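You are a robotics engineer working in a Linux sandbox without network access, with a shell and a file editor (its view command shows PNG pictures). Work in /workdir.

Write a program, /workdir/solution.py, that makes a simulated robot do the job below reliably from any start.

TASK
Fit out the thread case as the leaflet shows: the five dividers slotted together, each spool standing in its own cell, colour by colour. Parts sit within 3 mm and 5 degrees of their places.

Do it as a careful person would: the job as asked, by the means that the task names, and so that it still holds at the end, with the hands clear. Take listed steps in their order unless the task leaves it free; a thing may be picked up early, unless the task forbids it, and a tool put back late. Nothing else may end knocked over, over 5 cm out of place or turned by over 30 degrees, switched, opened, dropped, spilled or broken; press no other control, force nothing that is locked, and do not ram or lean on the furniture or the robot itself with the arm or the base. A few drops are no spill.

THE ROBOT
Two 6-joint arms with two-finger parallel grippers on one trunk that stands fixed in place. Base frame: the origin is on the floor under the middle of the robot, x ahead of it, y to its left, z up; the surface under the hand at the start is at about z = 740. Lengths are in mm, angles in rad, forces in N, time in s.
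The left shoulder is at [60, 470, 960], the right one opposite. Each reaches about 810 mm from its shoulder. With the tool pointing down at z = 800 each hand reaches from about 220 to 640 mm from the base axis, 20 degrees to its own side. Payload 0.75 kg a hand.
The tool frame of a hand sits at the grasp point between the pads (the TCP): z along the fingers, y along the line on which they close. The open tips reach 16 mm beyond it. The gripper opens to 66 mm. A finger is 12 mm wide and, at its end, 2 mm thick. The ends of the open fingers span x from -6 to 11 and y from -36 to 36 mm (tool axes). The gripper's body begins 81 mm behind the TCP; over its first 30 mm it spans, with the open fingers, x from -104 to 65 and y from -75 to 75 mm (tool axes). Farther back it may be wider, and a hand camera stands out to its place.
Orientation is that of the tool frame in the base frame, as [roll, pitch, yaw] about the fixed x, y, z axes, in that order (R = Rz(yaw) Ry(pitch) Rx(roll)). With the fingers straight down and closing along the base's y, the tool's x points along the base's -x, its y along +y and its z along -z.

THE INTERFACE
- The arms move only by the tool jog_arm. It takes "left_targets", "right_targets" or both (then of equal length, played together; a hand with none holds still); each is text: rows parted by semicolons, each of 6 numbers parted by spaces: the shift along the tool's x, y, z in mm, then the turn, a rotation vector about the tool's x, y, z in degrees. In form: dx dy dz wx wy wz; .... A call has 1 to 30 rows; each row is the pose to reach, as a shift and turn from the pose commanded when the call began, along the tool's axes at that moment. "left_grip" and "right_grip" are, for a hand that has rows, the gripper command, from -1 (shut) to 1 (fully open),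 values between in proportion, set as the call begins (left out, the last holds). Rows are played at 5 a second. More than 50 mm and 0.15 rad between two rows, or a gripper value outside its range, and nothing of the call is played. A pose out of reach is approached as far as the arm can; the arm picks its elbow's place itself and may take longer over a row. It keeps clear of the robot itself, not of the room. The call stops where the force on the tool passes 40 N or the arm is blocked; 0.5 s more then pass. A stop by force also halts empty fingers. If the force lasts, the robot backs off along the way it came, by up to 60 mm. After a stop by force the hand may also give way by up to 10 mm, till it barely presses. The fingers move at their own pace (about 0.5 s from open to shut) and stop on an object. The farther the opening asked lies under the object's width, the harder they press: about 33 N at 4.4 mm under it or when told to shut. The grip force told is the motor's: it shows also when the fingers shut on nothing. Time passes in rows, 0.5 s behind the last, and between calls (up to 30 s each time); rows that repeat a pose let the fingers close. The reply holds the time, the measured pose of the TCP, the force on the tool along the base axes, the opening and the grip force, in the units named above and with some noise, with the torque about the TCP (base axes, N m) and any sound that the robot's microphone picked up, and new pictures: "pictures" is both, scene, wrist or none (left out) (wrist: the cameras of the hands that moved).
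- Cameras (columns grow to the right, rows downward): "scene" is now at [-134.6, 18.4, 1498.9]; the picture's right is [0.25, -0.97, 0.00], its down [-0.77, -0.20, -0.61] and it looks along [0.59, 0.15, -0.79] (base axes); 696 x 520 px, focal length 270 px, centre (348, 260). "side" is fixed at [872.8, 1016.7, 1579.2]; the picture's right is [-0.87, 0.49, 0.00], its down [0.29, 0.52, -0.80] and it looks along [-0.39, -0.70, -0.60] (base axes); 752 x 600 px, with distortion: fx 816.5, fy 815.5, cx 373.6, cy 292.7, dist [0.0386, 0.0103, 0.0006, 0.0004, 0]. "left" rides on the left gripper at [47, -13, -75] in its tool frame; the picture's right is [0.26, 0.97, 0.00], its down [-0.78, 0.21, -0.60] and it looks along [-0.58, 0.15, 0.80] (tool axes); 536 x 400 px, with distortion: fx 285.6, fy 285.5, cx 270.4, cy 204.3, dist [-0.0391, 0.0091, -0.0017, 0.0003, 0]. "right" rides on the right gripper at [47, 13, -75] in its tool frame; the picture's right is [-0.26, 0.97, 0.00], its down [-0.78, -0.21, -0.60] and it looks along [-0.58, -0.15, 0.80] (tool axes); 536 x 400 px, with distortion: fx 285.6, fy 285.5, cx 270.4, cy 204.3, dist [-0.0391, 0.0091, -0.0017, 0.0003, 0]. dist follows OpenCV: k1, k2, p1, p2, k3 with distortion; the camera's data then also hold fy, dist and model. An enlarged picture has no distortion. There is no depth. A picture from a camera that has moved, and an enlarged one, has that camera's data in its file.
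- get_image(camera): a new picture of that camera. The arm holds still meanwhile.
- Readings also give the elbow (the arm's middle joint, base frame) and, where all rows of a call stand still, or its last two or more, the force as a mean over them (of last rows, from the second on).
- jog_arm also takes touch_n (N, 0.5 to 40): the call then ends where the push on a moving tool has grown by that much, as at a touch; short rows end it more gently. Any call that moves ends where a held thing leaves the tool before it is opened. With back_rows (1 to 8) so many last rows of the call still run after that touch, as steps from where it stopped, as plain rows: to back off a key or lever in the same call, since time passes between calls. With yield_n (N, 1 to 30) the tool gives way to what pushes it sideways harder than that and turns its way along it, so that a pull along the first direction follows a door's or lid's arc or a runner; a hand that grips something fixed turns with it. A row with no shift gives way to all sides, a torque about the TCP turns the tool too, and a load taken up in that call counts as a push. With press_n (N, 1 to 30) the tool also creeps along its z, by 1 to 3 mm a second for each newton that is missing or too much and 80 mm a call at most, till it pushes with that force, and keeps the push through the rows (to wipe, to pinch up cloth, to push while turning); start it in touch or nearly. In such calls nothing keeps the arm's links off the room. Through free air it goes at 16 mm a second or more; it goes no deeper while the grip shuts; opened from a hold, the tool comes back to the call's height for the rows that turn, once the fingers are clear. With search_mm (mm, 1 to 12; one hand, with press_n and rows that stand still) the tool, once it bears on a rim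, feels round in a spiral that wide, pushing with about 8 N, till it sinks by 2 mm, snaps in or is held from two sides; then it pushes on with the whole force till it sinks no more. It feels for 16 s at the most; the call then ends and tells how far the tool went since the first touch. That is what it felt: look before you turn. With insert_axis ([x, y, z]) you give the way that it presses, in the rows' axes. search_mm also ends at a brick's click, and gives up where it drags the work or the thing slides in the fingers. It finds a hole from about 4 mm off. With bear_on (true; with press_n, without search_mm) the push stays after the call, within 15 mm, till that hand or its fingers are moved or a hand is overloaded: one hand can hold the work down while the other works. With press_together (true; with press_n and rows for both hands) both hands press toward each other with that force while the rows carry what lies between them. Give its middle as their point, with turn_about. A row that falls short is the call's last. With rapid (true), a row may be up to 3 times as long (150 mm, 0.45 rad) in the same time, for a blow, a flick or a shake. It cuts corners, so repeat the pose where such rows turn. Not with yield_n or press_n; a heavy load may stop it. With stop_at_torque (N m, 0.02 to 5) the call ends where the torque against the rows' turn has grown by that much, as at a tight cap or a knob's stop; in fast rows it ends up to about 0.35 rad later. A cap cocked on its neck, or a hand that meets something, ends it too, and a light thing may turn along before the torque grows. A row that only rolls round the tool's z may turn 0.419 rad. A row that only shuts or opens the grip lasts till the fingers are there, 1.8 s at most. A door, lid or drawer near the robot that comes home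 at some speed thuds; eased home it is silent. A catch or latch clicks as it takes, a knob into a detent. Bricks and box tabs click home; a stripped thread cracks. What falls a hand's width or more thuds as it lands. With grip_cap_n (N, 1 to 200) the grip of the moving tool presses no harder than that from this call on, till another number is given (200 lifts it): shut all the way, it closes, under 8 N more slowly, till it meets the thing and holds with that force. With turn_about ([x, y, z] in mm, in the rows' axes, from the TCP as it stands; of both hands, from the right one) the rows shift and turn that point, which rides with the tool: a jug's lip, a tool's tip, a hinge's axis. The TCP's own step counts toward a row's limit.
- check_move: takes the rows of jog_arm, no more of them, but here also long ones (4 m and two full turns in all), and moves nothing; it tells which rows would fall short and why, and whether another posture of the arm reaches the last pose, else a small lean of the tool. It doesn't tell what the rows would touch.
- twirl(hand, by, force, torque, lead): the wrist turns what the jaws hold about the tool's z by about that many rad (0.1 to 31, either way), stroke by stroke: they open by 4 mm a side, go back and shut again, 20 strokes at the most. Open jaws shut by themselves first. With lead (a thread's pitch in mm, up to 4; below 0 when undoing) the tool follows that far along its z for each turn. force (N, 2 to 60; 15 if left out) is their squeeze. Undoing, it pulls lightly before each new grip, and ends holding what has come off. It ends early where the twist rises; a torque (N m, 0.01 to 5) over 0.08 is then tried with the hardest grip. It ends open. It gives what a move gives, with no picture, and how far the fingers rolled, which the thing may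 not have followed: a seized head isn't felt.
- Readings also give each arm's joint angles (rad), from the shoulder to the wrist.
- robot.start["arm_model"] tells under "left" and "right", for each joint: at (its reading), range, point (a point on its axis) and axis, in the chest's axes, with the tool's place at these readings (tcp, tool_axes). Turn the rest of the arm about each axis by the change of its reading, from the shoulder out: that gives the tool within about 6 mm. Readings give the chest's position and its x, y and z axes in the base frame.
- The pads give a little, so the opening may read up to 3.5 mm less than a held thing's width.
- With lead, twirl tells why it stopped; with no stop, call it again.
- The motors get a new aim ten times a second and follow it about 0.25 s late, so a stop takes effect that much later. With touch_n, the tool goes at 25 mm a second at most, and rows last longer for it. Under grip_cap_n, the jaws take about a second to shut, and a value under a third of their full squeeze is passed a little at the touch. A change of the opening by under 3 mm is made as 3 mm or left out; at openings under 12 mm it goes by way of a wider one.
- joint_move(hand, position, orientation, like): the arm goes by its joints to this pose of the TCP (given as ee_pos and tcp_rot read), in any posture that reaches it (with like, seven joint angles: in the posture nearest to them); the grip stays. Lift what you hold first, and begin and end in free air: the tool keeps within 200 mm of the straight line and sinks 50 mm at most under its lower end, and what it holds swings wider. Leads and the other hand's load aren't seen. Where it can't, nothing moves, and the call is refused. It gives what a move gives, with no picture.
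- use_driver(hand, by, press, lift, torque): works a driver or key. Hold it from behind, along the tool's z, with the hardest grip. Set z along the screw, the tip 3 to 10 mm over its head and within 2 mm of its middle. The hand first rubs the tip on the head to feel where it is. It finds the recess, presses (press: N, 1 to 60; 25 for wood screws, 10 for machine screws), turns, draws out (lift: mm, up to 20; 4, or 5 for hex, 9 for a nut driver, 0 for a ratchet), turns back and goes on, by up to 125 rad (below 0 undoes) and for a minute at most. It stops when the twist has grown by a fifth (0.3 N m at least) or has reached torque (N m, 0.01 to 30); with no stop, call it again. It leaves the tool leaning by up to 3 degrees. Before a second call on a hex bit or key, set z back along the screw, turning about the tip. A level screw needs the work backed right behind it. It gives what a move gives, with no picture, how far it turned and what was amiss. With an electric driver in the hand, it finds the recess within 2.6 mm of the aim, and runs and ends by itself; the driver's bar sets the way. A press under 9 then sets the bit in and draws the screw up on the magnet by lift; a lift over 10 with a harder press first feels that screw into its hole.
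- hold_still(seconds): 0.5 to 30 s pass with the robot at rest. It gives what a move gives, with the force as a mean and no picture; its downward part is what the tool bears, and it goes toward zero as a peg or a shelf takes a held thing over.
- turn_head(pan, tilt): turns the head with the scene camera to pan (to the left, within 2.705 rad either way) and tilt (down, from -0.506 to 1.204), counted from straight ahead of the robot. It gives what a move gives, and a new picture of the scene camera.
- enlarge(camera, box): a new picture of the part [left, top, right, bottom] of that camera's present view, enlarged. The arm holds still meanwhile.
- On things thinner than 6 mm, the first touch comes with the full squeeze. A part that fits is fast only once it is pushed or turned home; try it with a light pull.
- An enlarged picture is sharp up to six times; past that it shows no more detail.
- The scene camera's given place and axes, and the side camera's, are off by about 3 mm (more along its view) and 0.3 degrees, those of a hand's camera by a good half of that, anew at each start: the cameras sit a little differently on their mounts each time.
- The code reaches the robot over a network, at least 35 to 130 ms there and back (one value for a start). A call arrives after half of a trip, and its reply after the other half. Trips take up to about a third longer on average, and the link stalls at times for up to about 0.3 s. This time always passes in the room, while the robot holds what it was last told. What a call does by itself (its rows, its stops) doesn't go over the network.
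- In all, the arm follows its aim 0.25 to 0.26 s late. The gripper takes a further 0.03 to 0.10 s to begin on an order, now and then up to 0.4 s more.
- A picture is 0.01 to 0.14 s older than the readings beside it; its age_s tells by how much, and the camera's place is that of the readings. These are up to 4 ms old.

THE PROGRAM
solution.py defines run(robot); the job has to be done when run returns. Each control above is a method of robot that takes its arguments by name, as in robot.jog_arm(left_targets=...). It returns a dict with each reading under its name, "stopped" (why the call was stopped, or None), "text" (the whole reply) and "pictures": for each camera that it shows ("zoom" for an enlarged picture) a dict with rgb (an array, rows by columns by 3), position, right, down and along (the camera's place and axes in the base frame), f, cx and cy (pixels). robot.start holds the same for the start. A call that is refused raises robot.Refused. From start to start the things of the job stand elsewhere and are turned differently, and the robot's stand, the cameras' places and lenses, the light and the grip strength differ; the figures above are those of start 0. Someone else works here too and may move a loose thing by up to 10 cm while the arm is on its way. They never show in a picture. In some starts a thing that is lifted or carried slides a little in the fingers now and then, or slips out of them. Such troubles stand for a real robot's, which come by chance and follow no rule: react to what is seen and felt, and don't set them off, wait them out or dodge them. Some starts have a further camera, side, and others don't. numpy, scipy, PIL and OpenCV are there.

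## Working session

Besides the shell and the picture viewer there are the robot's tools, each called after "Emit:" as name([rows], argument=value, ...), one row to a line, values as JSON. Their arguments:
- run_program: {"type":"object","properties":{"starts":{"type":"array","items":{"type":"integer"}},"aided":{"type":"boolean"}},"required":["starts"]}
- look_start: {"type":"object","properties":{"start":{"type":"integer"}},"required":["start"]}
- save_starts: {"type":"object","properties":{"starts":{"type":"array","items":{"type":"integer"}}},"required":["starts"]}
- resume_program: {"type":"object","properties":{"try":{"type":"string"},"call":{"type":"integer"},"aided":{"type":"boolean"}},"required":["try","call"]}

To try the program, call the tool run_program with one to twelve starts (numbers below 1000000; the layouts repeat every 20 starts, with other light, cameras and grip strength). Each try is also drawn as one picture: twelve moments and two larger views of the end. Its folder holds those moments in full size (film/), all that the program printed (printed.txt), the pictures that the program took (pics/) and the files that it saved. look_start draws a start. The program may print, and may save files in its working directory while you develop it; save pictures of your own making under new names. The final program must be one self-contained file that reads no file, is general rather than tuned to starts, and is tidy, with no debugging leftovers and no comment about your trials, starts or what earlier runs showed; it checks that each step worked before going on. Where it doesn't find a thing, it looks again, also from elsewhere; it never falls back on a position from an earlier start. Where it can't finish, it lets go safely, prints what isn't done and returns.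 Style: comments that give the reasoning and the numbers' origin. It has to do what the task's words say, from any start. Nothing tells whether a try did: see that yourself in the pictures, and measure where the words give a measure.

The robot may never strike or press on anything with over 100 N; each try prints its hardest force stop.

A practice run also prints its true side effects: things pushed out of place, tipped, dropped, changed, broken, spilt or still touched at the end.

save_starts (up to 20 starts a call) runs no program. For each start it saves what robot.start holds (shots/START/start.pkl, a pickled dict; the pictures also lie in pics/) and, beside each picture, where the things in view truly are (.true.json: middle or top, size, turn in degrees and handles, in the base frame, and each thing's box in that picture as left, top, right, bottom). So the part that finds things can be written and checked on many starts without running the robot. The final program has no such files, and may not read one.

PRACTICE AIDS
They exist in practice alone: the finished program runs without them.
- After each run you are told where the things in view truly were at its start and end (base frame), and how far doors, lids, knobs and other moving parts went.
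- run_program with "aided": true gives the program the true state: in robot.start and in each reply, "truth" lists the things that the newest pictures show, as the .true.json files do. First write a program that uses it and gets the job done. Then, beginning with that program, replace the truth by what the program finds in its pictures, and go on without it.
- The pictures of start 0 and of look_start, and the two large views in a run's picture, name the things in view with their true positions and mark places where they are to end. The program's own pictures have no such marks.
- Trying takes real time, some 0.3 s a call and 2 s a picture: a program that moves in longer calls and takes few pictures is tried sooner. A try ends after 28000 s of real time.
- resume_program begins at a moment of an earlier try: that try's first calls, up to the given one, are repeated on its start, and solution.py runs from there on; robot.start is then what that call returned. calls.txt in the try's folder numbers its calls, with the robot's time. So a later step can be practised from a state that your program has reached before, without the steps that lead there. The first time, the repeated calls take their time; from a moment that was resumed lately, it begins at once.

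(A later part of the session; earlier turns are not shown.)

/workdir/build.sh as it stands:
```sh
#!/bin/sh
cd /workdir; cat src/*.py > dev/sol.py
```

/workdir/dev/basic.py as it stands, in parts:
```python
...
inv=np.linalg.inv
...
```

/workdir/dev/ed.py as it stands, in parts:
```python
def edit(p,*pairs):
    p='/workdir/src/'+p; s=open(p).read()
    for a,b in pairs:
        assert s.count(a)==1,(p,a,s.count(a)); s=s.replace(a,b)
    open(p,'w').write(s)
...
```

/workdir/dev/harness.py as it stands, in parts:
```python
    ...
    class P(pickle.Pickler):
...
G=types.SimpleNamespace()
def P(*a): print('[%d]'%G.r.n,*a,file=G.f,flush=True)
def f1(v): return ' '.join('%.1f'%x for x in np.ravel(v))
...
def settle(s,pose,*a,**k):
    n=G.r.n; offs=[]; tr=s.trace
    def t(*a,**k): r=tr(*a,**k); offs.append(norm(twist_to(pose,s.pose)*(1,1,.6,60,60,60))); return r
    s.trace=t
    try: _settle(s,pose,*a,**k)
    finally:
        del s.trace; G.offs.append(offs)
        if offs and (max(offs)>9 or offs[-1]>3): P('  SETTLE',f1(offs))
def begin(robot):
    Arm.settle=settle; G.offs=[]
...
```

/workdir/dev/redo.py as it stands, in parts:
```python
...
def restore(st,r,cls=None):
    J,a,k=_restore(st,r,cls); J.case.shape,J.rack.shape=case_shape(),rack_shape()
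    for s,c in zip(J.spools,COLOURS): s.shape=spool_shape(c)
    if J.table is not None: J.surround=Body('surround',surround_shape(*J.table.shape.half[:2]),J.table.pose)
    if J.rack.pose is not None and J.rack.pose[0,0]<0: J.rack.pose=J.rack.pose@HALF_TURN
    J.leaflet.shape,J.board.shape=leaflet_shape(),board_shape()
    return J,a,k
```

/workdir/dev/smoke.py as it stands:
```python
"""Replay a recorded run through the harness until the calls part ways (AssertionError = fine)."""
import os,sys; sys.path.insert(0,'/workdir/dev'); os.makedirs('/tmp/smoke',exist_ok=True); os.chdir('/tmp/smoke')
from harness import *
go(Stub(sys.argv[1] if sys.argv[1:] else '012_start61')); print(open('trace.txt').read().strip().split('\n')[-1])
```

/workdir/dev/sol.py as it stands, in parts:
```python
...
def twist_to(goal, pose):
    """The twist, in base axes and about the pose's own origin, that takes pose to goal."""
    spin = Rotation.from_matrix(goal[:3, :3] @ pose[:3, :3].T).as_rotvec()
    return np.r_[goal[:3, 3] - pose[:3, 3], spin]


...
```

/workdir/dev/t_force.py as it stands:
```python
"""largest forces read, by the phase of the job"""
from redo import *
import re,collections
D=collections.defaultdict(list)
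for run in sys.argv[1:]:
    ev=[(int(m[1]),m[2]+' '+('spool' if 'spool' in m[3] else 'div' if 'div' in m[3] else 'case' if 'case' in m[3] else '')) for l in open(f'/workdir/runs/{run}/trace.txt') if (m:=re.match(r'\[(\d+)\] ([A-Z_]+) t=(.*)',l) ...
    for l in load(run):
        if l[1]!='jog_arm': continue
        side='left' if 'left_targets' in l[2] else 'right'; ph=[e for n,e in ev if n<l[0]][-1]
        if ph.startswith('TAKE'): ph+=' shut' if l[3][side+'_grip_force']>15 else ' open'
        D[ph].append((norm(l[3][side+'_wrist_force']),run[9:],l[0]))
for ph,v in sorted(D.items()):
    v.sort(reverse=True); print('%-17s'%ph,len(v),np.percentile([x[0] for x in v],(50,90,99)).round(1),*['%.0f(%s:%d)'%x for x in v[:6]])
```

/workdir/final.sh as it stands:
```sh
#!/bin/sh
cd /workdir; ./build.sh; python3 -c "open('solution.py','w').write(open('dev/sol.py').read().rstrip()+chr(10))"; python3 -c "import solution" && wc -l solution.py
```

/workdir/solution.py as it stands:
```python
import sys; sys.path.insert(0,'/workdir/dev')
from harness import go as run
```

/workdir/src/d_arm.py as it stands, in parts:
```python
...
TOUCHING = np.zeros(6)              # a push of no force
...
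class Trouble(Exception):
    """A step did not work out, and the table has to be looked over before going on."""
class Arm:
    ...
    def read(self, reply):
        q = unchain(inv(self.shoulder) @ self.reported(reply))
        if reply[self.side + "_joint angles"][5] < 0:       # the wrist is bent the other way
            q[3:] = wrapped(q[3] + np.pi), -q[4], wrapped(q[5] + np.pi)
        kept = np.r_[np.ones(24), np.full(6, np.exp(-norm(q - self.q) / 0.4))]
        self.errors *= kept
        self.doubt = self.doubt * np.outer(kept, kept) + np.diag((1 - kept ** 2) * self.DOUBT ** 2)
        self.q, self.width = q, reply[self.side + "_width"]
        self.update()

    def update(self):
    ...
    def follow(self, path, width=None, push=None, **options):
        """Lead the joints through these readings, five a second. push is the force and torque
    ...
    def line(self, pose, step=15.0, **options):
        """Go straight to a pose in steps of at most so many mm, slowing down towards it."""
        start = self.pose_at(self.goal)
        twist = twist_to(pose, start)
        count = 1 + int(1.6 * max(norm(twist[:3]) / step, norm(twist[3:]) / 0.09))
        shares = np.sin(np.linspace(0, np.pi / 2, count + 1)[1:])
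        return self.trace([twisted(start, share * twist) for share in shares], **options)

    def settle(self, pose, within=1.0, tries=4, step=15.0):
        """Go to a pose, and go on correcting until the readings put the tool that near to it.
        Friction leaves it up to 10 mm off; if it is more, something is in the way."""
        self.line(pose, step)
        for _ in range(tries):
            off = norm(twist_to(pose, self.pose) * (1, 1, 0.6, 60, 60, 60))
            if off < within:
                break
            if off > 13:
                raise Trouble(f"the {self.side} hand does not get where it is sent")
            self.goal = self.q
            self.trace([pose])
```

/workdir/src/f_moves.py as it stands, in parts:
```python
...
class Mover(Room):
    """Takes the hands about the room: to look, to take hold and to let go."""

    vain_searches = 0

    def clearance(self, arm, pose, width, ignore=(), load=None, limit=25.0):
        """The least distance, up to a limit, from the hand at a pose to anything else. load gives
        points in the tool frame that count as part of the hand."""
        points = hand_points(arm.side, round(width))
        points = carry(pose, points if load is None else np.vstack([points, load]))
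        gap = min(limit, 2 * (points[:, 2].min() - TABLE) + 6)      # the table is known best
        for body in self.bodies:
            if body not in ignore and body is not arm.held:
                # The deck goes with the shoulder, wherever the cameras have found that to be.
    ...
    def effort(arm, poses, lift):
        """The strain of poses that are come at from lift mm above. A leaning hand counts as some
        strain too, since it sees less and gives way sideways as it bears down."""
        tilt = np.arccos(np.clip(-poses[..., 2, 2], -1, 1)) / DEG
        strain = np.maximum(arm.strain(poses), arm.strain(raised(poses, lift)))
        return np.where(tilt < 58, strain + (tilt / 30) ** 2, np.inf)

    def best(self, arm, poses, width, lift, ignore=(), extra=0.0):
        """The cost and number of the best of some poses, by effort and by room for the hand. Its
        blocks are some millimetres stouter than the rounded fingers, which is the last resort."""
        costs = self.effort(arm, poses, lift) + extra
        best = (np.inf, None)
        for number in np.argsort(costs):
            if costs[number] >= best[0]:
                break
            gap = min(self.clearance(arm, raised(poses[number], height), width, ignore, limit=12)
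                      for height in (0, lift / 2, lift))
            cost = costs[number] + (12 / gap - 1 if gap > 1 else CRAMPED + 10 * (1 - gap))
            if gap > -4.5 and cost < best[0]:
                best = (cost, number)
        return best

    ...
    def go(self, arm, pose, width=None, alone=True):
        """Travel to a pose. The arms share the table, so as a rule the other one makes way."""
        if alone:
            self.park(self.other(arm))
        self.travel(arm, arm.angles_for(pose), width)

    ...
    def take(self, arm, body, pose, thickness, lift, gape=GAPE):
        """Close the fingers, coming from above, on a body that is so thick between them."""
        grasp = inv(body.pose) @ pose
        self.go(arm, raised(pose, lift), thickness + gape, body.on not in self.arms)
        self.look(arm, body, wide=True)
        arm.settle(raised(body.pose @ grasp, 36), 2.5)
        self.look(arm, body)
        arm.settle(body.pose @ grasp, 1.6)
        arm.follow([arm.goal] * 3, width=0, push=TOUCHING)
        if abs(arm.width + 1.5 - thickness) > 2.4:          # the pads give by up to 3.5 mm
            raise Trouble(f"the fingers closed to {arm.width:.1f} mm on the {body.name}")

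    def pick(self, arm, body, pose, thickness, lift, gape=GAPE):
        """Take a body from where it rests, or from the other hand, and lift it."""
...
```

```bash
cd /workdir/dev; python3 - <<'E'
from ed import *
edit('d_arm.py',('''        self.q, self.width = q, reply[self.side + "_width"]
''','''        self.q, self.width = q, reply[self.side + "_width"]
        self.force = norm(reply[self.side + "_wrist_force"])
'''),('''        self.line(pose, step)
        for _ in range(tries):
            off = norm(twist_to(pose, self.pose) * (1, 1, 0.6, 60, 60, 60))
            if off < within:
                break
            if off > 13:
                raise Trouble(f"the {self.side} hand does not get where it is sent")
''','''        force, trail = self.force, self.trail
        self.line(pose, step)
        for _ in range(tries):
            off = norm(twist_to(pose, self.pose) * (1, 1, 0.6, 60, 60, 60))
            if off > 13:
                raise Trouble(f"the {self.side} hand does not get where it is sent")
            if self.force > force + 8:      # friction reads as 6 N at most: a touch, so ease off
                self.trail = trail
                self.follow([self.q], push=TOUCHING)
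                break
            if off < within:
                break
'''))
edit('f_moves.py',('''    vain_searches = 0
''','''    vain_searches = 0
    vain_grasps = ()                # the poses of those that failed since the last that worked
'''),('''        costs = self.effort(arm, poses, lift) + extra
''','''        costs = self.effort(arm, poses, lift) + extra
        for vain in self.vain_grasps:       # rather try something 10 degrees or 10 mm from that
            costs += 4 * np.exp(-(((poses - vain) / (0.25, 0.25, 0.25, 10)) ** 2).sum((1, 2)))
'''),('''        grasp = inv(body.pose) @ pose
        self.go(''','''        grasp = inv(body.pose) @ pose
        self.vain_grasps += (pose,)
        self.go('''),('''mm on the {body.name}")
''','''mm on the {body.name}")
        self.vain_grasps = ()
'''))
s=open('redo.py').read().replace("    J.leaflet.shape,J.board.shape=","    for A in J.arms: A.__dict__.setdefault('force',0)\n    J.leaflet.shape,J.board.shape="); open('redo.py','w').write(s)
s=open('harness.py').read().replace("P('  SETTLE',f1(offs))","P('  SETTLE',f1(offs))\n        if G.r.n-n>len(offs): P('  !! TOUCH',f1(offs),'now %.1f N'%s.force)"); open('harness.py','w').write(s)
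E
cd ..; ./stub.sh; python3 dev/smoke.py 2>&1 | tail -2; grep -h '!!' runs/021_start407/trace.txt | cut -c1-200; grep -n "_width" dev/dry.py | head
```

```text
AssertionError((29, 'jog_arm', 'enlarge'))
[28] END t=52 cpu 8 real 8 offs 76.4 137.6 152.9
[117] !! While trying to slot in long divider 2: the left arm was stopped (stopped in row 6 (left hand): the held thing left the tool; the commanded pose is now the measured one)
```

Emit:
run_program(starts=[413,433,434,435,430,428])

```text
start 413: the program ran to its end; ended at 1123 s after 814 calls; force stops 0; side effects: none; picture: runs/022_start413/film.png
truly, at the start (base frame, mm): thread case middle [343.0, -86.0, 761.0], turned -8.0 degrees; long divider middle [426.0, 314.0, 763.0], turned -35.0 degrees; long divider middle [345.0, 196.0, 763.0], turned -35.0 degrees; short divider middle [406.0, 285.0, 763.0], turned -35.0 degrees; short divider middle [386.0, 255.0, 763.0], turned -35.0 degrees; short divider middle [365.0, 225.0, 763.0], turned -35.0 degrees; cotton spool middle [384.0, -350.0, 778.0], turned -90.0 degrees; cotton spool middle [220.0, -507.0, 757.0], turned 5.0 degrees; cotton spool middle [540.0, -309.0, 757.0], turned 79.0 degrees; cotton spool middle [316.0, -350.0, 778.0], turned -90.0 degrees; cotton spool middle [544.0, -384.0, 770.0], turned -89.0 degrees; cotton spool middle [248.0, -282.0, 778.0], turned -90.0 degrees; cotton spool middle [316.0, -418.0, 778.0], turned -90.0 degrees; cotton spool middle [448.0, -386.0, 778.0], turned -2.0 degrees; cotton spool middle [316.0, -282.0, 778.0], turned -90.0 degrees; cotton spool middle [384.0, -282.0, 778.0], turned -90.0 degrees
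truly, at the end (base frame, mm): thread case middle [367.0, -76.0, 761.0], turned -8.0 degrees; long divider middle [372.0, -42.0, 767.0], turned -8.0 degrees; long divider middle [365.0, -93.0, 767.0], turned -8.0 degrees; short divider middle [317.0, -61.0, 767.0], turned -98.0 degrees; short divider middle [369.0, -67.0, 767.0], turned -98.0 degrees; short divider middle [420.0, -74.0, 767.0], turned -97.0 degrees; cotton spool middle [298.0, -6.0, 782.0], turned 93.0 degrees; cotton spool middle [350.0, -12.0, 782.0], turned -44.0 degrees; cotton spool middle [400.0, -19.0, 782.0], turned 110.0 degrees; cotton spool middle [453.0, -27.0, 782.0], turned 30.0 degrees; cotton spool middle [291.0, -57.0, 782.0], turned -27.0 degrees; cotton spool middle [342.0, -64.0, 782.0], turned -108.0 degrees; cotton spool middle [395.0, -70.0, 782.0], turned -48.0 degrees; cotton spool middle [445.0, -78.0, 782.0], turned -169.0 degrees; cotton spool middle [285.0, -108.0, 782.0], turned 63.0 degrees; cotton spool middle [335.0, -115.0, 782.0], turned 102.0 degrees

start 433: the program ran to its end; ended at 1180 s after 844 calls; force stops 0; side effects: none; picture: runs/022_start433/film.png
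truly, at the start (base frame, mm): thread case middle [343.0, -86.0, 761.0], turned -8.0 degrees; long divider middle [426.0, 314.0, 763.0], turned -35.0 degrees; long divider middle [345.0, 196.0, 763.0], turned -35.0 degrees; short divider middle [406.0, 285.0, 763.0], turned -35.0 degrees; short divider middle [386.0, 255.0, 763.0], turned -35.0 degrees; short divider middle [365.0, 225.0, 763.0], turned -35.0 degrees; cotton spool middle [384.0, -350.0, 778.0], turned -90.0 degrees; cotton spool middle [220.0, -507.0, 757.0], turned 5.0 degrees; cotton spool middle [540.0, -309.0, 757.0], turned 79.0 degrees; cotton spool middle [316.0, -350.0, 778.0], turned -90.0 degrees; cotton spool middle [544.0, -384.0, 770.0], turned -89.0 degrees; cotton spool middle [248.0, -282.0, 778.0], turned -90.0 degrees; cotton spool middle [316.0, -418.0, 778.0], turned -90.0 degrees; cotton spool middle [448.0, -386.0, 778.0], turned -2.0 degrees; cotton spool middle [316.0, -282.0, 778.0], turned -90.0 degrees; cotton spool middle [384.0, -282.0, 778.0], turned -90.0 degrees
truly, at the end (base frame, mm): thread case middle [368.0, -60.0, 761.0], turned -8.0 degrees; long divider middle [373.0, -26.0, 767.0], turned -8.0 degrees; long divider middle [366.0, -77.0, 767.0], turned -8.0 degrees; short divider middle [318.0, -45.0, 767.0], turned -98.0 degrees; short divider middle [369.0, -51.0, 767.0], turned -98.0 degrees; short divider middle [421.0, -58.0, 767.0], turned -98.0 degrees; cotton spool middle [299.0, 11.0, 782.0], turned 102.0 degrees; cotton spool middle [351.0, 3.0, 782.0], turned -85.0 degrees; cotton spool middle [403.0, -4.0, 782.0], turned 10.0 degrees; cotton spool middle [454.0, -11.0, 782.0], turned 22.0 degrees; cotton spool middle [293.0, -42.0, 782.0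], turned 73.0 degrees; cotton spool middle [342.0, -48.0, 782.0], turned -120.0 degrees; cotton spool middle [394.0, -55.0, 782.0], turned 33.0 degrees; cotton spool middle [446.0, -60.0, 782.0], turned 111.0 degrees; cotton spool middle [285.0, -92.0, 782.0], turned -78.0 degrees; cotton spool middle [336.0, -100.0, 782.0], turned 2.0 degrees

start 434: the program ran to its end; ended at 1021 s after 748 calls; force stops 0; side effects: none; picture: runs/022_start434/film.png
truly, at the start (base frame, mm): thread case middle [513.0, -46.0, 761.0], turned -179.0 degrees; long divider middle [512.0, 324.0, 763.0], turned -18.0 degrees; long divider middle [468.0, 187.0, 763.0], turned -18.0 degrees; short divider middle [501.0, 289.0, 763.0], turned -18.0 degrees; short divider middle [490.0, 255.0, 763.0], turned -18.0 degrees; short divider middle [479.0, 221.0, 763.0], turned -18.0 degrees; cotton spool middle [484.0, -350.0, 778.0], turned -90.0 degrees; cotton spool middle [323.0, -421.0, 778.0], turned -136.0 degrees; cotton spool middle [543.0, -247.0, 778.0], turned 129.0 degrees; cotton spool middle [416.0, -350.0, 778.0], turned -90.0 degrees; cotton spool middle [740.0, -302.0, 770.0], turned 7.0 degrees; cotton spool middle [348.0, -282.0, 778.0], turned -90.0 degrees; cotton spool middle [416.0, -418.0, 778.0], turned -90.0 degrees; cotton spool middle [552.0, -350.0, 778.0], turned -90.0 degrees; cotton spool middle [416.0, -282.0, 778.0], turned -90.0 degrees; cotton spool middle [484.0, -282.0, 778.0], turned -90.0 degrees
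truly, at the end (base frame, mm): thread case middle [478.0, -36.0, 761.0], turned -170.0 degrees; long divider middle [475.0, -19.0, 767.0], turned 9.0 degrees; long divider middle [484.0, -70.0, 767.0], turned 9.0 degrees; short divider middle [428.0, -53.0, 767.0], turned -81.0 degrees; short divider middle [479.0, -45.0, 767.0], turned -81.0 degrees; short divider middle [531.0, -36.0, 767.0], turned -80.0 degrees; cotton spool middle [566.0, -83.0, 782.0], turned 40.0 degrees; cotton spool middle [513.0, -93.0, 782.0], turned -7.0 degrees; cotton spool middle [462.0, -100.0, 782.0], turned -111.0 degrees; cotton spool middle [410.0, -109.0, 782.0], turned -91.0 degrees; cotton spool middle [556.0, -32.0, 782.0], turned 76.0 degrees; cotton spool middle [505.0, -41.0, 782.0], turned 27.0 degrees; cotton spool middle [452.0, -49.0, 782.0], turned 82.0 degrees; cotton spool middle [403.0, -57.0, 782.0], turned -21.0 degrees; cotton spool middle [548.0, 20.0, 782.0], turned -52.0 degrees; cotton spool middle [497.0, 10.0, 782.0], turned 50.0 degrees

start 435: the program ran to its end; ended at 968 s after 727 calls; force stops 0; side effects: none; picture: runs/022_start435/film.png
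truly, at the start (base frame, mm): thread case middle [392.0, -45.0, 761.0], turned -174.0 degrees; long divider middle [424.0, 351.0, 763.0], turned 4.0 degrees; long divider middle [435.0, 207.0, 763.0], turned 4.0 degrees; short divider middle [427.0, 315.0, 763.0], turned 4.0 degrees; short divider middle [429.0, 279.0, 763.0], turned 4.0 degrees; short divider middle [432.0, 243.0, 763.0], turned 4.0 degrees; cotton spool middle [434.0, -306.0, 778.0], turned -91.0 degrees; cotton spool middle [213.0, -367.0, 757.0], turned 81.0 degrees; cotton spool middle [535.0, -216.0, 778.0], turned -24.0 degrees; cotton spool middle [366.0, -305.0, 778.0], turned -91.0 degrees; cotton spool middle [501.0, -375.0, 778.0], turned -91.0 degrees; cotton spool middle [273.0, -203.0, 778.0], turned -129.0 degrees; cotton spool middle [365.0, -373.0, 778.0], turned -91.0 degrees; cotton spool middle [510.0, -283.0, 778.0], turned -92.0 degrees; cotton spool middle [367.0, -237.0, 778.0], turned -91.0 degrees; cotton spool middle [435.0, -238.0, 778.0], turned -91.0 degrees
truly, at the end (base frame, mm): thread case middle [387.0, -30.0, 761.0], turned -174.0 degrees; long divider middle [385.0, -13.0, 767.0], turned 6.0 degrees; long divider middle [391.0, -64.0, 767.0], turned 6.0 degrees; short divider middle [336.0, -44.0, 767.0], turned -84.0 degrees; short divider middle [388.0, -38.0, 767.0], turned -84.0 degrees; short divider middle [440.0, -33.0, 767.0], turned -84.0 degrees; cotton spool middle [470.0, -83.0, 782.0], turned 25.0 degrees; cotton spool middle [420.0, -88.0, 782.0], turned -25.0 degrees; cotton spool middle [367.0, -93.0, 782.0], turned 2.0 degrees; cotton spool middle [316.0, -98.0, 782.0], turned -75.0 degrees; cotton spool middle [466.0, -31.0, 782.0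], turned 75.0 degrees; cotton spool middle [413.0, -36.0, 782.0], turned -42.0 degrees; cotton spool middle [361.0, -42.0, 782.0], turned 75.0 degrees; cotton spool middle [311.0, -47.0, 782.0], turned -56.0 degrees; cotton spool middle [461.0, 21.0, 782.0], turned 25.0 degrees; cotton spool middle [408.0, 15.0, 782.0], turned 24.0 degrees

start 430: the program ran to its end; ended at 1120 s after 806 calls; force stops 0; side effects: none; picture: runs/022_start430/film.png
truly, at the start (base frame, mm): thread case middle [377.0, -7.0, 761.0], turned -174.0 degrees; long divider middle [306.0, 387.0, 763.0], turned -1.0 degrees; long divider middle [304.0, 243.0, 763.0], turned -1.0 degrees; short divider middle [305.0, 351.0, 763.0], turned -1.0 degrees; short divider middle [305.0, 315.0, 763.0], turned -1.0 degrees; short divider middle [304.0, 279.0, 763.0], turned -1.0 degrees; cotton spool middle [383.0, -256.0, 778.0], turned -88.0 degrees; cotton spool middle [249.0, -329.0, 778.0], turned -88.0 degrees; cotton spool middle [455.0, -152.0, 778.0], turned -108.0 degrees; cotton spool middle [315.0, -259.0, 778.0], turned -88.0 degrees; cotton spool middle [542.0, -314.0, 757.0], turned 103.0 degrees; cotton spool middle [216.0, -110.0, 757.0], turned -168.0 degrees; cotton spool middle [317.0, -327.0, 778.0], turned -88.0 degrees; cotton spool middle [451.0, -254.0, 778.0], turned -88.0 degrees; cotton spool middle [313.0, -191.0, 778.0], turned -88.0 degrees; cotton spool middle [381.0, -188.0, 778.0], turned -88.0 degrees
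truly, at the end (base frame, mm): thread case middle [377.0, 6.0, 761.0], turned -177.0 degrees; long divider middle [375.0, 23.0, 767.0], turned -177.0 degrees; long divider middle [379.0, -28.0, 767.0], turned 3.0 degrees; short divider middle [325.0, -5.0, 767.0], turned -86.0 degrees; short divider middle [377.0, -3.0, 767.0], turned -87.0 degrees; short divider middle [429.0, 0.0, 767.0], turned -87.0 degrees; cotton spool middle [459.0, -49.0, 782.0], turned 5.0 degrees; cotton spool middle [406.0, -53.0, 782.0], turned 95.0 degrees; cotton spool middle [355.0, -57.0, 782.0], turned 5.0 degrees; cotton spool middle [302.0, -59.0, 782.0], turned 105.0 degrees; cotton spool middle [455.0, 1.0, 782.0], turned -104.0 degrees; cotton spool middle [402.0, -1.0, 782.0], turned 85.0 degrees; cotton spool middle [352.0, -4.0, 782.0], turned 135.0 degrees; cotton spool middle [299.0, -7.0, 782.0], turned 26.0 degrees; cotton spool middle [451.0, 52.0, 782.0], turned 26.0 degrees; cotton spool middle [400.0, 53.0, 782.0], turned 25.0 degrees

start 428: the program ran to its end; ended at 1158 s after 825 calls; force stops 0; side effects: none; picture: runs/022_start428/film.png
truly, at the start (base frame, mm): thread case middle [487.0, -47.0, 761.0], turned 60.0 degrees; long divider middle [425.0, 305.0, 763.0], turned 5.0 degrees; long divider middle [436.0, 162.0, 763.0], turned 5.0 degrees; short divider middle [428.0, 269.0, 763.0], turned 5.0 degrees; short divider middle [431.0, 233.0, 763.0], turned 5.0 degrees; short divider middle [434.0, 197.0, 763.0], turned 5.0 degrees; cotton spool middle [484.0, -350.0, 778.0], turned -90.0 degrees; cotton spool middle [333.0, -503.0, 757.0], turned 4.0 degrees; cotton spool middle [542.0, -249.0, 778.0], turned -17.0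 degrees; cotton spool middle [416.0, -350.0, 778.0], turned -90.0 degrees; cotton spool middle [691.0, -416.0, 770.0], turned 26.0 degrees; cotton spool middle [354.0, -275.0, 778.0], turned -128.0 degrees; cotton spool middle [411.0, -449.0, 778.0], turned 117.0 degrees; cotton spool middle [571.0, -357.0, 778.0], turned 151.0 degrees; cotton spool middle [416.0, -282.0, 778.0], turned -90.0 degrees; cotton spool middle [484.0, -282.0, 778.0], turned -90.0 degrees
truly, at the end (base frame, mm): thread case middle [476.0, -41.0, 761.0], turned 69.0 degrees; long divider middle [443.0, -29.0, 767.0], turned -111.0 degrees; long divider middle [492.0, -47.0, 767.0], turned -111.0 degrees; short divider middle [485.0, 11.0, 767.0], turned -21.0 degrees; short divider middle [467.0, -38.0, 767.0], turned -21.0 degrees; short divider middle [449.0, -87.0, 767.0], turned -21.0 degrees; cotton spool middle [391.0, -92.0, 782.0], turned 149.0 degrees; cotton spool middle [410.0, -44.0, 782.0], turned -172.0 degrees; cotton spool middle [427.0, 4.0, 782.0], turned 83.0 degrees; cotton spool middle [448.0, 54.0, 782.0], turned 19.0 degrees; cotton spool middle [439.0, -112.0, 782.0], turned -34.0 degrees; cotton spool middle [458.0, -63.0, 782.0], turned 103.0 degrees; cotton spool middle [477.0, -14.0, 782.0], turned -103.0 degrees; cotton spool middle [495.0, 36.0, 782.0], turned -89.0 degrees; cotton spool middle [488.0, -129.0, 782.0], turned -11.0 degrees; cotton spool middle [506.0, -81.0, 782.0], turned 0.0 degrees
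```

```bash
cd /workdir; grep '!!' runs/022_*/trace.txt | cut -c10-200; cd dev; python3 t_force.py $(ls ../runs | grep -E '^022') | grep -E "TAKE|SET|SLOT"; cat sc2.py; grep -h "NOTE blue" ../runs/02[12]_start{310,430,400}/trace.txt 2>/dev/null
```

```text
start413/trace.txt:[34] !! While trying to slot in long divider 1: the case is not where it was expected
start413/trace.txt:[352]   !! TOUCH 3.1 now 2.0 N
start413/trace.txt:[471]   !! TOUCH 2.4 2.0 1.8 now 5.3 N
start428/trace.txt:[511] !! While trying to stand the blue spool in its cell: the blue spool is not where it was expected
start430/trace.txt:[130] !! While trying to slot in long divider 2: the long divider is not right down
start430/trace.txt:[567]   !! TOUCH  now 1.2 N
start430/trace.txt:[567] !! While trying to stand the blue spool in its cell: the right arm was stopped (stopped in row 4 (right hand): the held thing left the tool; the commanded pose is now
start433/trace.txt:[618] !! While trying to stand the blue spool in its cell: the blue spool is not where it was expected
start434/trace.txt:[468] !! While trying to stand the blue spool in its cell: the right arm was stopped (stopped in row 6 (right hand): the held thing left the tool; the commanded pose is now
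start434/trace.txt:[496]   !! TOUCH 1.2 now 4.0 N
SET_DOWN          1193 [1.9 4.2 6.1] 13(434:495) 8(433:546) 8(428:335) 8(428:611) 7(428:734) 7(413:396)
SLOT_IN           742 [2.6 4.9 7.4] 8(428:89) 8(430:302) 8(428:104) 8(428:88) 8(428:198) 8(430:267)
TAKE case open    99 [1.7 3.3 4.6] 5(428:40) 5(434:25) 4(435:53) 4(434:278) 4(434:302) 4(428:32)
TAKE case shut    145 [ 6.3  9.4 11.7] 15(433:41) 12(434:286) 11(434:299) 11(428:303) 11(434:300) 11(435:291)
TAKE div open     184 [1.6 2.8 3.4] 3(434:231) 3(433:104) 3(433:189) 3(430:184) 3(413:189) 3(428:161)
TAKE div shut     96 [2.5 6.  7.6] 8(413:243) 8(435:66) 7(434:195) 7(413:76) 7(413:242) 7(435:67)
TAKE spool open   547 [1.5 3.1 8.1] 24(413:351) 13(413:470) 10(434:693) 10(434:692) 9(413:469) 9(413:381)
TAKE spool shut   276 [ 2.9  7.1 13.4] 15(435:340) 15(435:341) 14(413:531) 13(413:532) 12(434:694) 12(430:617)
"""sc2.py: lines on stdin 'start cx cy yaw  10 divider xy  20 spool xy' -> true errors"""
from score import *
for l in sys.stdin:
    v=np.array(l.split(),float); assert len(v)==34,len(v)
    D=v[4:14].reshape(5,2); S=v[14:].reshape(10,2); C=casepose(v[1:3],v[3],D)
    print(int(v[0]),'div %.1f'%max(min(norm(carry(C,s[:3,3])[:2]-d) for s in SLOTS) for d in D),'spools',' '.join('%.1f'%norm(carry(C,c[:3,3])[:2]-s) for c,s in zip(CELLS,S)))
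[522] NOTE blue spool 1 105 8.4 [ 489. -429.] L
[555] NOTE blue spool 1 50 5.6 [ 540. -450.] 
[580] NOTE blue spool 1 12 1.7  
[523] NOTE blue spool 1 105 11.4 [ 489. -429.] L
[552] NOTE blue spool 1 50 5.1 [ 540. -450.] 
[575] NOTE blue spool 1 12 1.7  
[539] NOTE blue spool 1 90 0.3 [ 360. -450.] L
[569] NOTE blue spool 1 50 5.4 [300. -90.] 
[596] NOTE blue spool 0 12 1.9  
```

```bash
cd /workdir; awk -F'[][]' '$2>=23 && $2<=70' runs/022_start413/trace.txt | cut -c1-150; echo; awk -F'[][]' '$2>=118 && $2<=160' runs/022_start430/trace.txt | cut -c1-190; echo;  awk -F'[][]' '$2>=505 && $2<=530' runs/022_start428/trace.txt | cut -c1-150
```

```text
[23]   r10 w91/679 m2.4 rack 87/324 93/463  
[23] DRAG t=44 
[28]   r43 w90/451 m12.0 case 89/281 97/611 at(346.1 -75.7 -7.5) 
[31]   r12 w90/627 m4.0 boar 77/96 96/214  
[31] TAKE t=69 right case   
[34]   r30 w80/175 m2.9 case 57/55 31/157 at(346.0 -75.9 -7.5) 
[34] !! While trying to slot in long divider 1: the case is not where it was expected
[34] WITHDRAW t=75
[38] SURVEY t=86
[41]   missing ['orange spool'] lying ['yellow spool']
[41] FIT_DIVIDER t=86
[41] DRAG t=86 
[41] TAKE t=86 right case   
[45]   r30 w86/183 m3.5 case 88/135 96/615 at(409.0 -61.6 -12.3) 
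[48]   r7 w96/164 m1.0 case 97/125 96/601 at(409.0 -61.6 -12.3) 
[65]   r23 w92/178 m0.7 case 91/163 97/617 at(387.8 1.1 -7.3) 
[65] TAKE t=122 left long divider    
[70]   r24 w97/442 m0.9 long 92/74 98/139  

[120]   r6 w94/255 m0.2 case 90/84 96/409 at(381.0 -16.6 -175.8) long 93/63 91/29 slot(2.3 -0.5 -5.3|3.2 -0.1 -24.6|0.2) hold(25.6 -0.9 6.5|-9.7)
[123]   r6 w95/249 m0.2 case 90/78 96/424 at(380.9 -16.4 -175.8) long 96/66 94/45 slot(1.9 1.2 -5.9|2.7 0.4 -24.5|0.2) hold(24.5 -0.8 5.2|-14.5)
[126]   r6 w94/255 m0.2 case 92/90 98/450 at(380.8 -16.1 -176.0) long 92/61 91/52 slot(2.5 2.0 -7.9|3.1 0.5 -23.5|0.5) hold(23.5 -0.8 3.9|-18.4)
[130]   r6 w93/376 m0.3 case 93/166 98/484 at(380.8 -16.0 -176.0) long 95/83 94/84 slot(2.9 2.8 -7.8|3.5 0.2 -23.6|0.1) 
[130] !! While trying to slot in long divider 2: the long divider is not right down
[130] WITHDRAW t=180
[135] SURVEY t=194
[138]   missing [] lying ['teal spool', 'blue spool']
[138] FIT_DIVIDER t=194
[138] SEARCH t=194 long divider
[142]   r7 w86/553 m0.6 
[142] TAKE t=204 left long divider    
[145]   r22 w93/366 m0.3 long 96/109 83/19 slot(4.1 3.5 0.8|6.4 -0.4 -30.3|-0.1) 
[148]   r6 w93/364 m0.0 long 96/111 78/14 slot(4.0 3.5 0.5|6.3 -0.4 -30.3|-0.1) 
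[152]   r6 w94/254 m0.1 long 92/66 0/0 slot(3.9 3.9 0.3|6.3 0.0 -30.9|0.4) 
[153] SLOT_IN t=220 left 
[156]   r22 w92/375 m0.3 case 95/177 97/455 at(380.8 -16.1 -176.0) long 93/65 95/60 slot(-9.8 -3.0 25.4|-8.2 -2.3 52.2|-0.5) hold(26.4 -1.1 9.5|0.1)
[159]   r6 w97/334 m0.2 case 98/148 97/435 at(380.7 -16.1 -176.0) long 93/65 95/57 slot(-11.1 1.8 0.5|-9.4 1.7 27.4|0.4) hold(26.4 -1.1 9.6|0.2)

[507]   r6 w92/675 m0.3 teal 96/88 92/70 cell(-0.6 0.3 0.0|0.0 0.0) case 96/211 95/402 at(469.0 -39.3 69.6) 
[507] FIT_SPOOL t=692 blue spool 
[507] NOTE blue spool 1 -12 1.7  
[507] TAKE t=692 right blue spool    
[511]   r22 w77/358 m0.8 blue 0/0 3/3 at(356.7 -277.0 778.0|0) 
[511] !! While trying to stand the blue spool in its cell: the blue spool is not where it was expected
[511] WITHDRAW t=702
[516] SURVEY t=714
[519]   missing [] lying []
[519] FIT_SPOOL t=714 blue spool 
[519] SEARCH t=714 blue spool
[522]   r6 w93/412 m0.7 
[522] NOTE blue spool 1 -12 1.7  
[522] TAKE t=722 right blue spool    
[525]   r22 w95/497 m0.6 blue 86/60 93/99 at(366.3 -306.1 778.0|0) 
[528]   r6 w96/426 m0.3 blue 94/95 90/63 at(366.3 -306.2 778.0|0) 
```

```bash
cd /workdir; awk 'length>100' src/*.py; ./final.sh; python3 dev/smoke.py 2>&1 | tail -2; cp solution.py dev/sol_023.py; diff dev/sol_019.py solution.py
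```

```text
2123 solution.py
AssertionError((29, 'jog_arm', 'enlarge'))
[28] END t=52 cpu 10 real 10 offs 76.4 137.6 152.9
632,633c632,635
<         wooden = likeness(self.tone[floor], STUFF["oak"])
<         explained[floor] = np.clip(explained[floor] + 3 * wooden, 0.15, 1)
---
>         # The floor's wood is much like orange or brown thread, but goes on far along the edge.
>         wooden = floor * likeness(self.tone, STUFF["oak"])
>         wooden = np.minimum(wooden, cv2.blur(wooden, (300 // self.step, 1)))
>         explained[floor] = np.clip(explained + 3 * wooden, 0.15, 1)[floor]
818a821
>         self.force = norm(reply[self.side + "_wrist_force"])
936a940
>         force, trail = self.force, self.trail
940,941d943
<             if off < within:
<                 break
943a946,951
>             if self.force > force + 8:      # friction reads as 6 N at most: a touch, so ease off
>                 self.trail = trail
>                 self.follow([self.q], push=TOUCHING)
>                 break
>             if off < within:
>                 break
1347a1356,1358
>     vain_searches = 0
>     vain_grasps = ()                # the poses of those that failed since the last that worked
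> 
1375a1387,1388
>         for vain in self.vain_grasps:       # rather try something 10 degrees or 10 mm from that
>             costs += 4 * np.exp(-(((poses - vain) / (0.25, 0.25, 0.25, 10)) ** 2).sum((1, 2)))
1476c1489,1490
<         places += [np.array([x, np.sign(store.middle[1]) * y, TABLE])
---
>         stagger = (0, 70, -70)[self.vain_searches % 3]      # other views than those that failed
>         places += [np.array([x, np.sign(store.middle[1]) * (y + stagger), TABLE])
1487a1502
>             self.vain_searches += 1
1492a1508
>         self.vain_grasps += (pose,)
1500a1517
>         self.vain_grasps = ()
```

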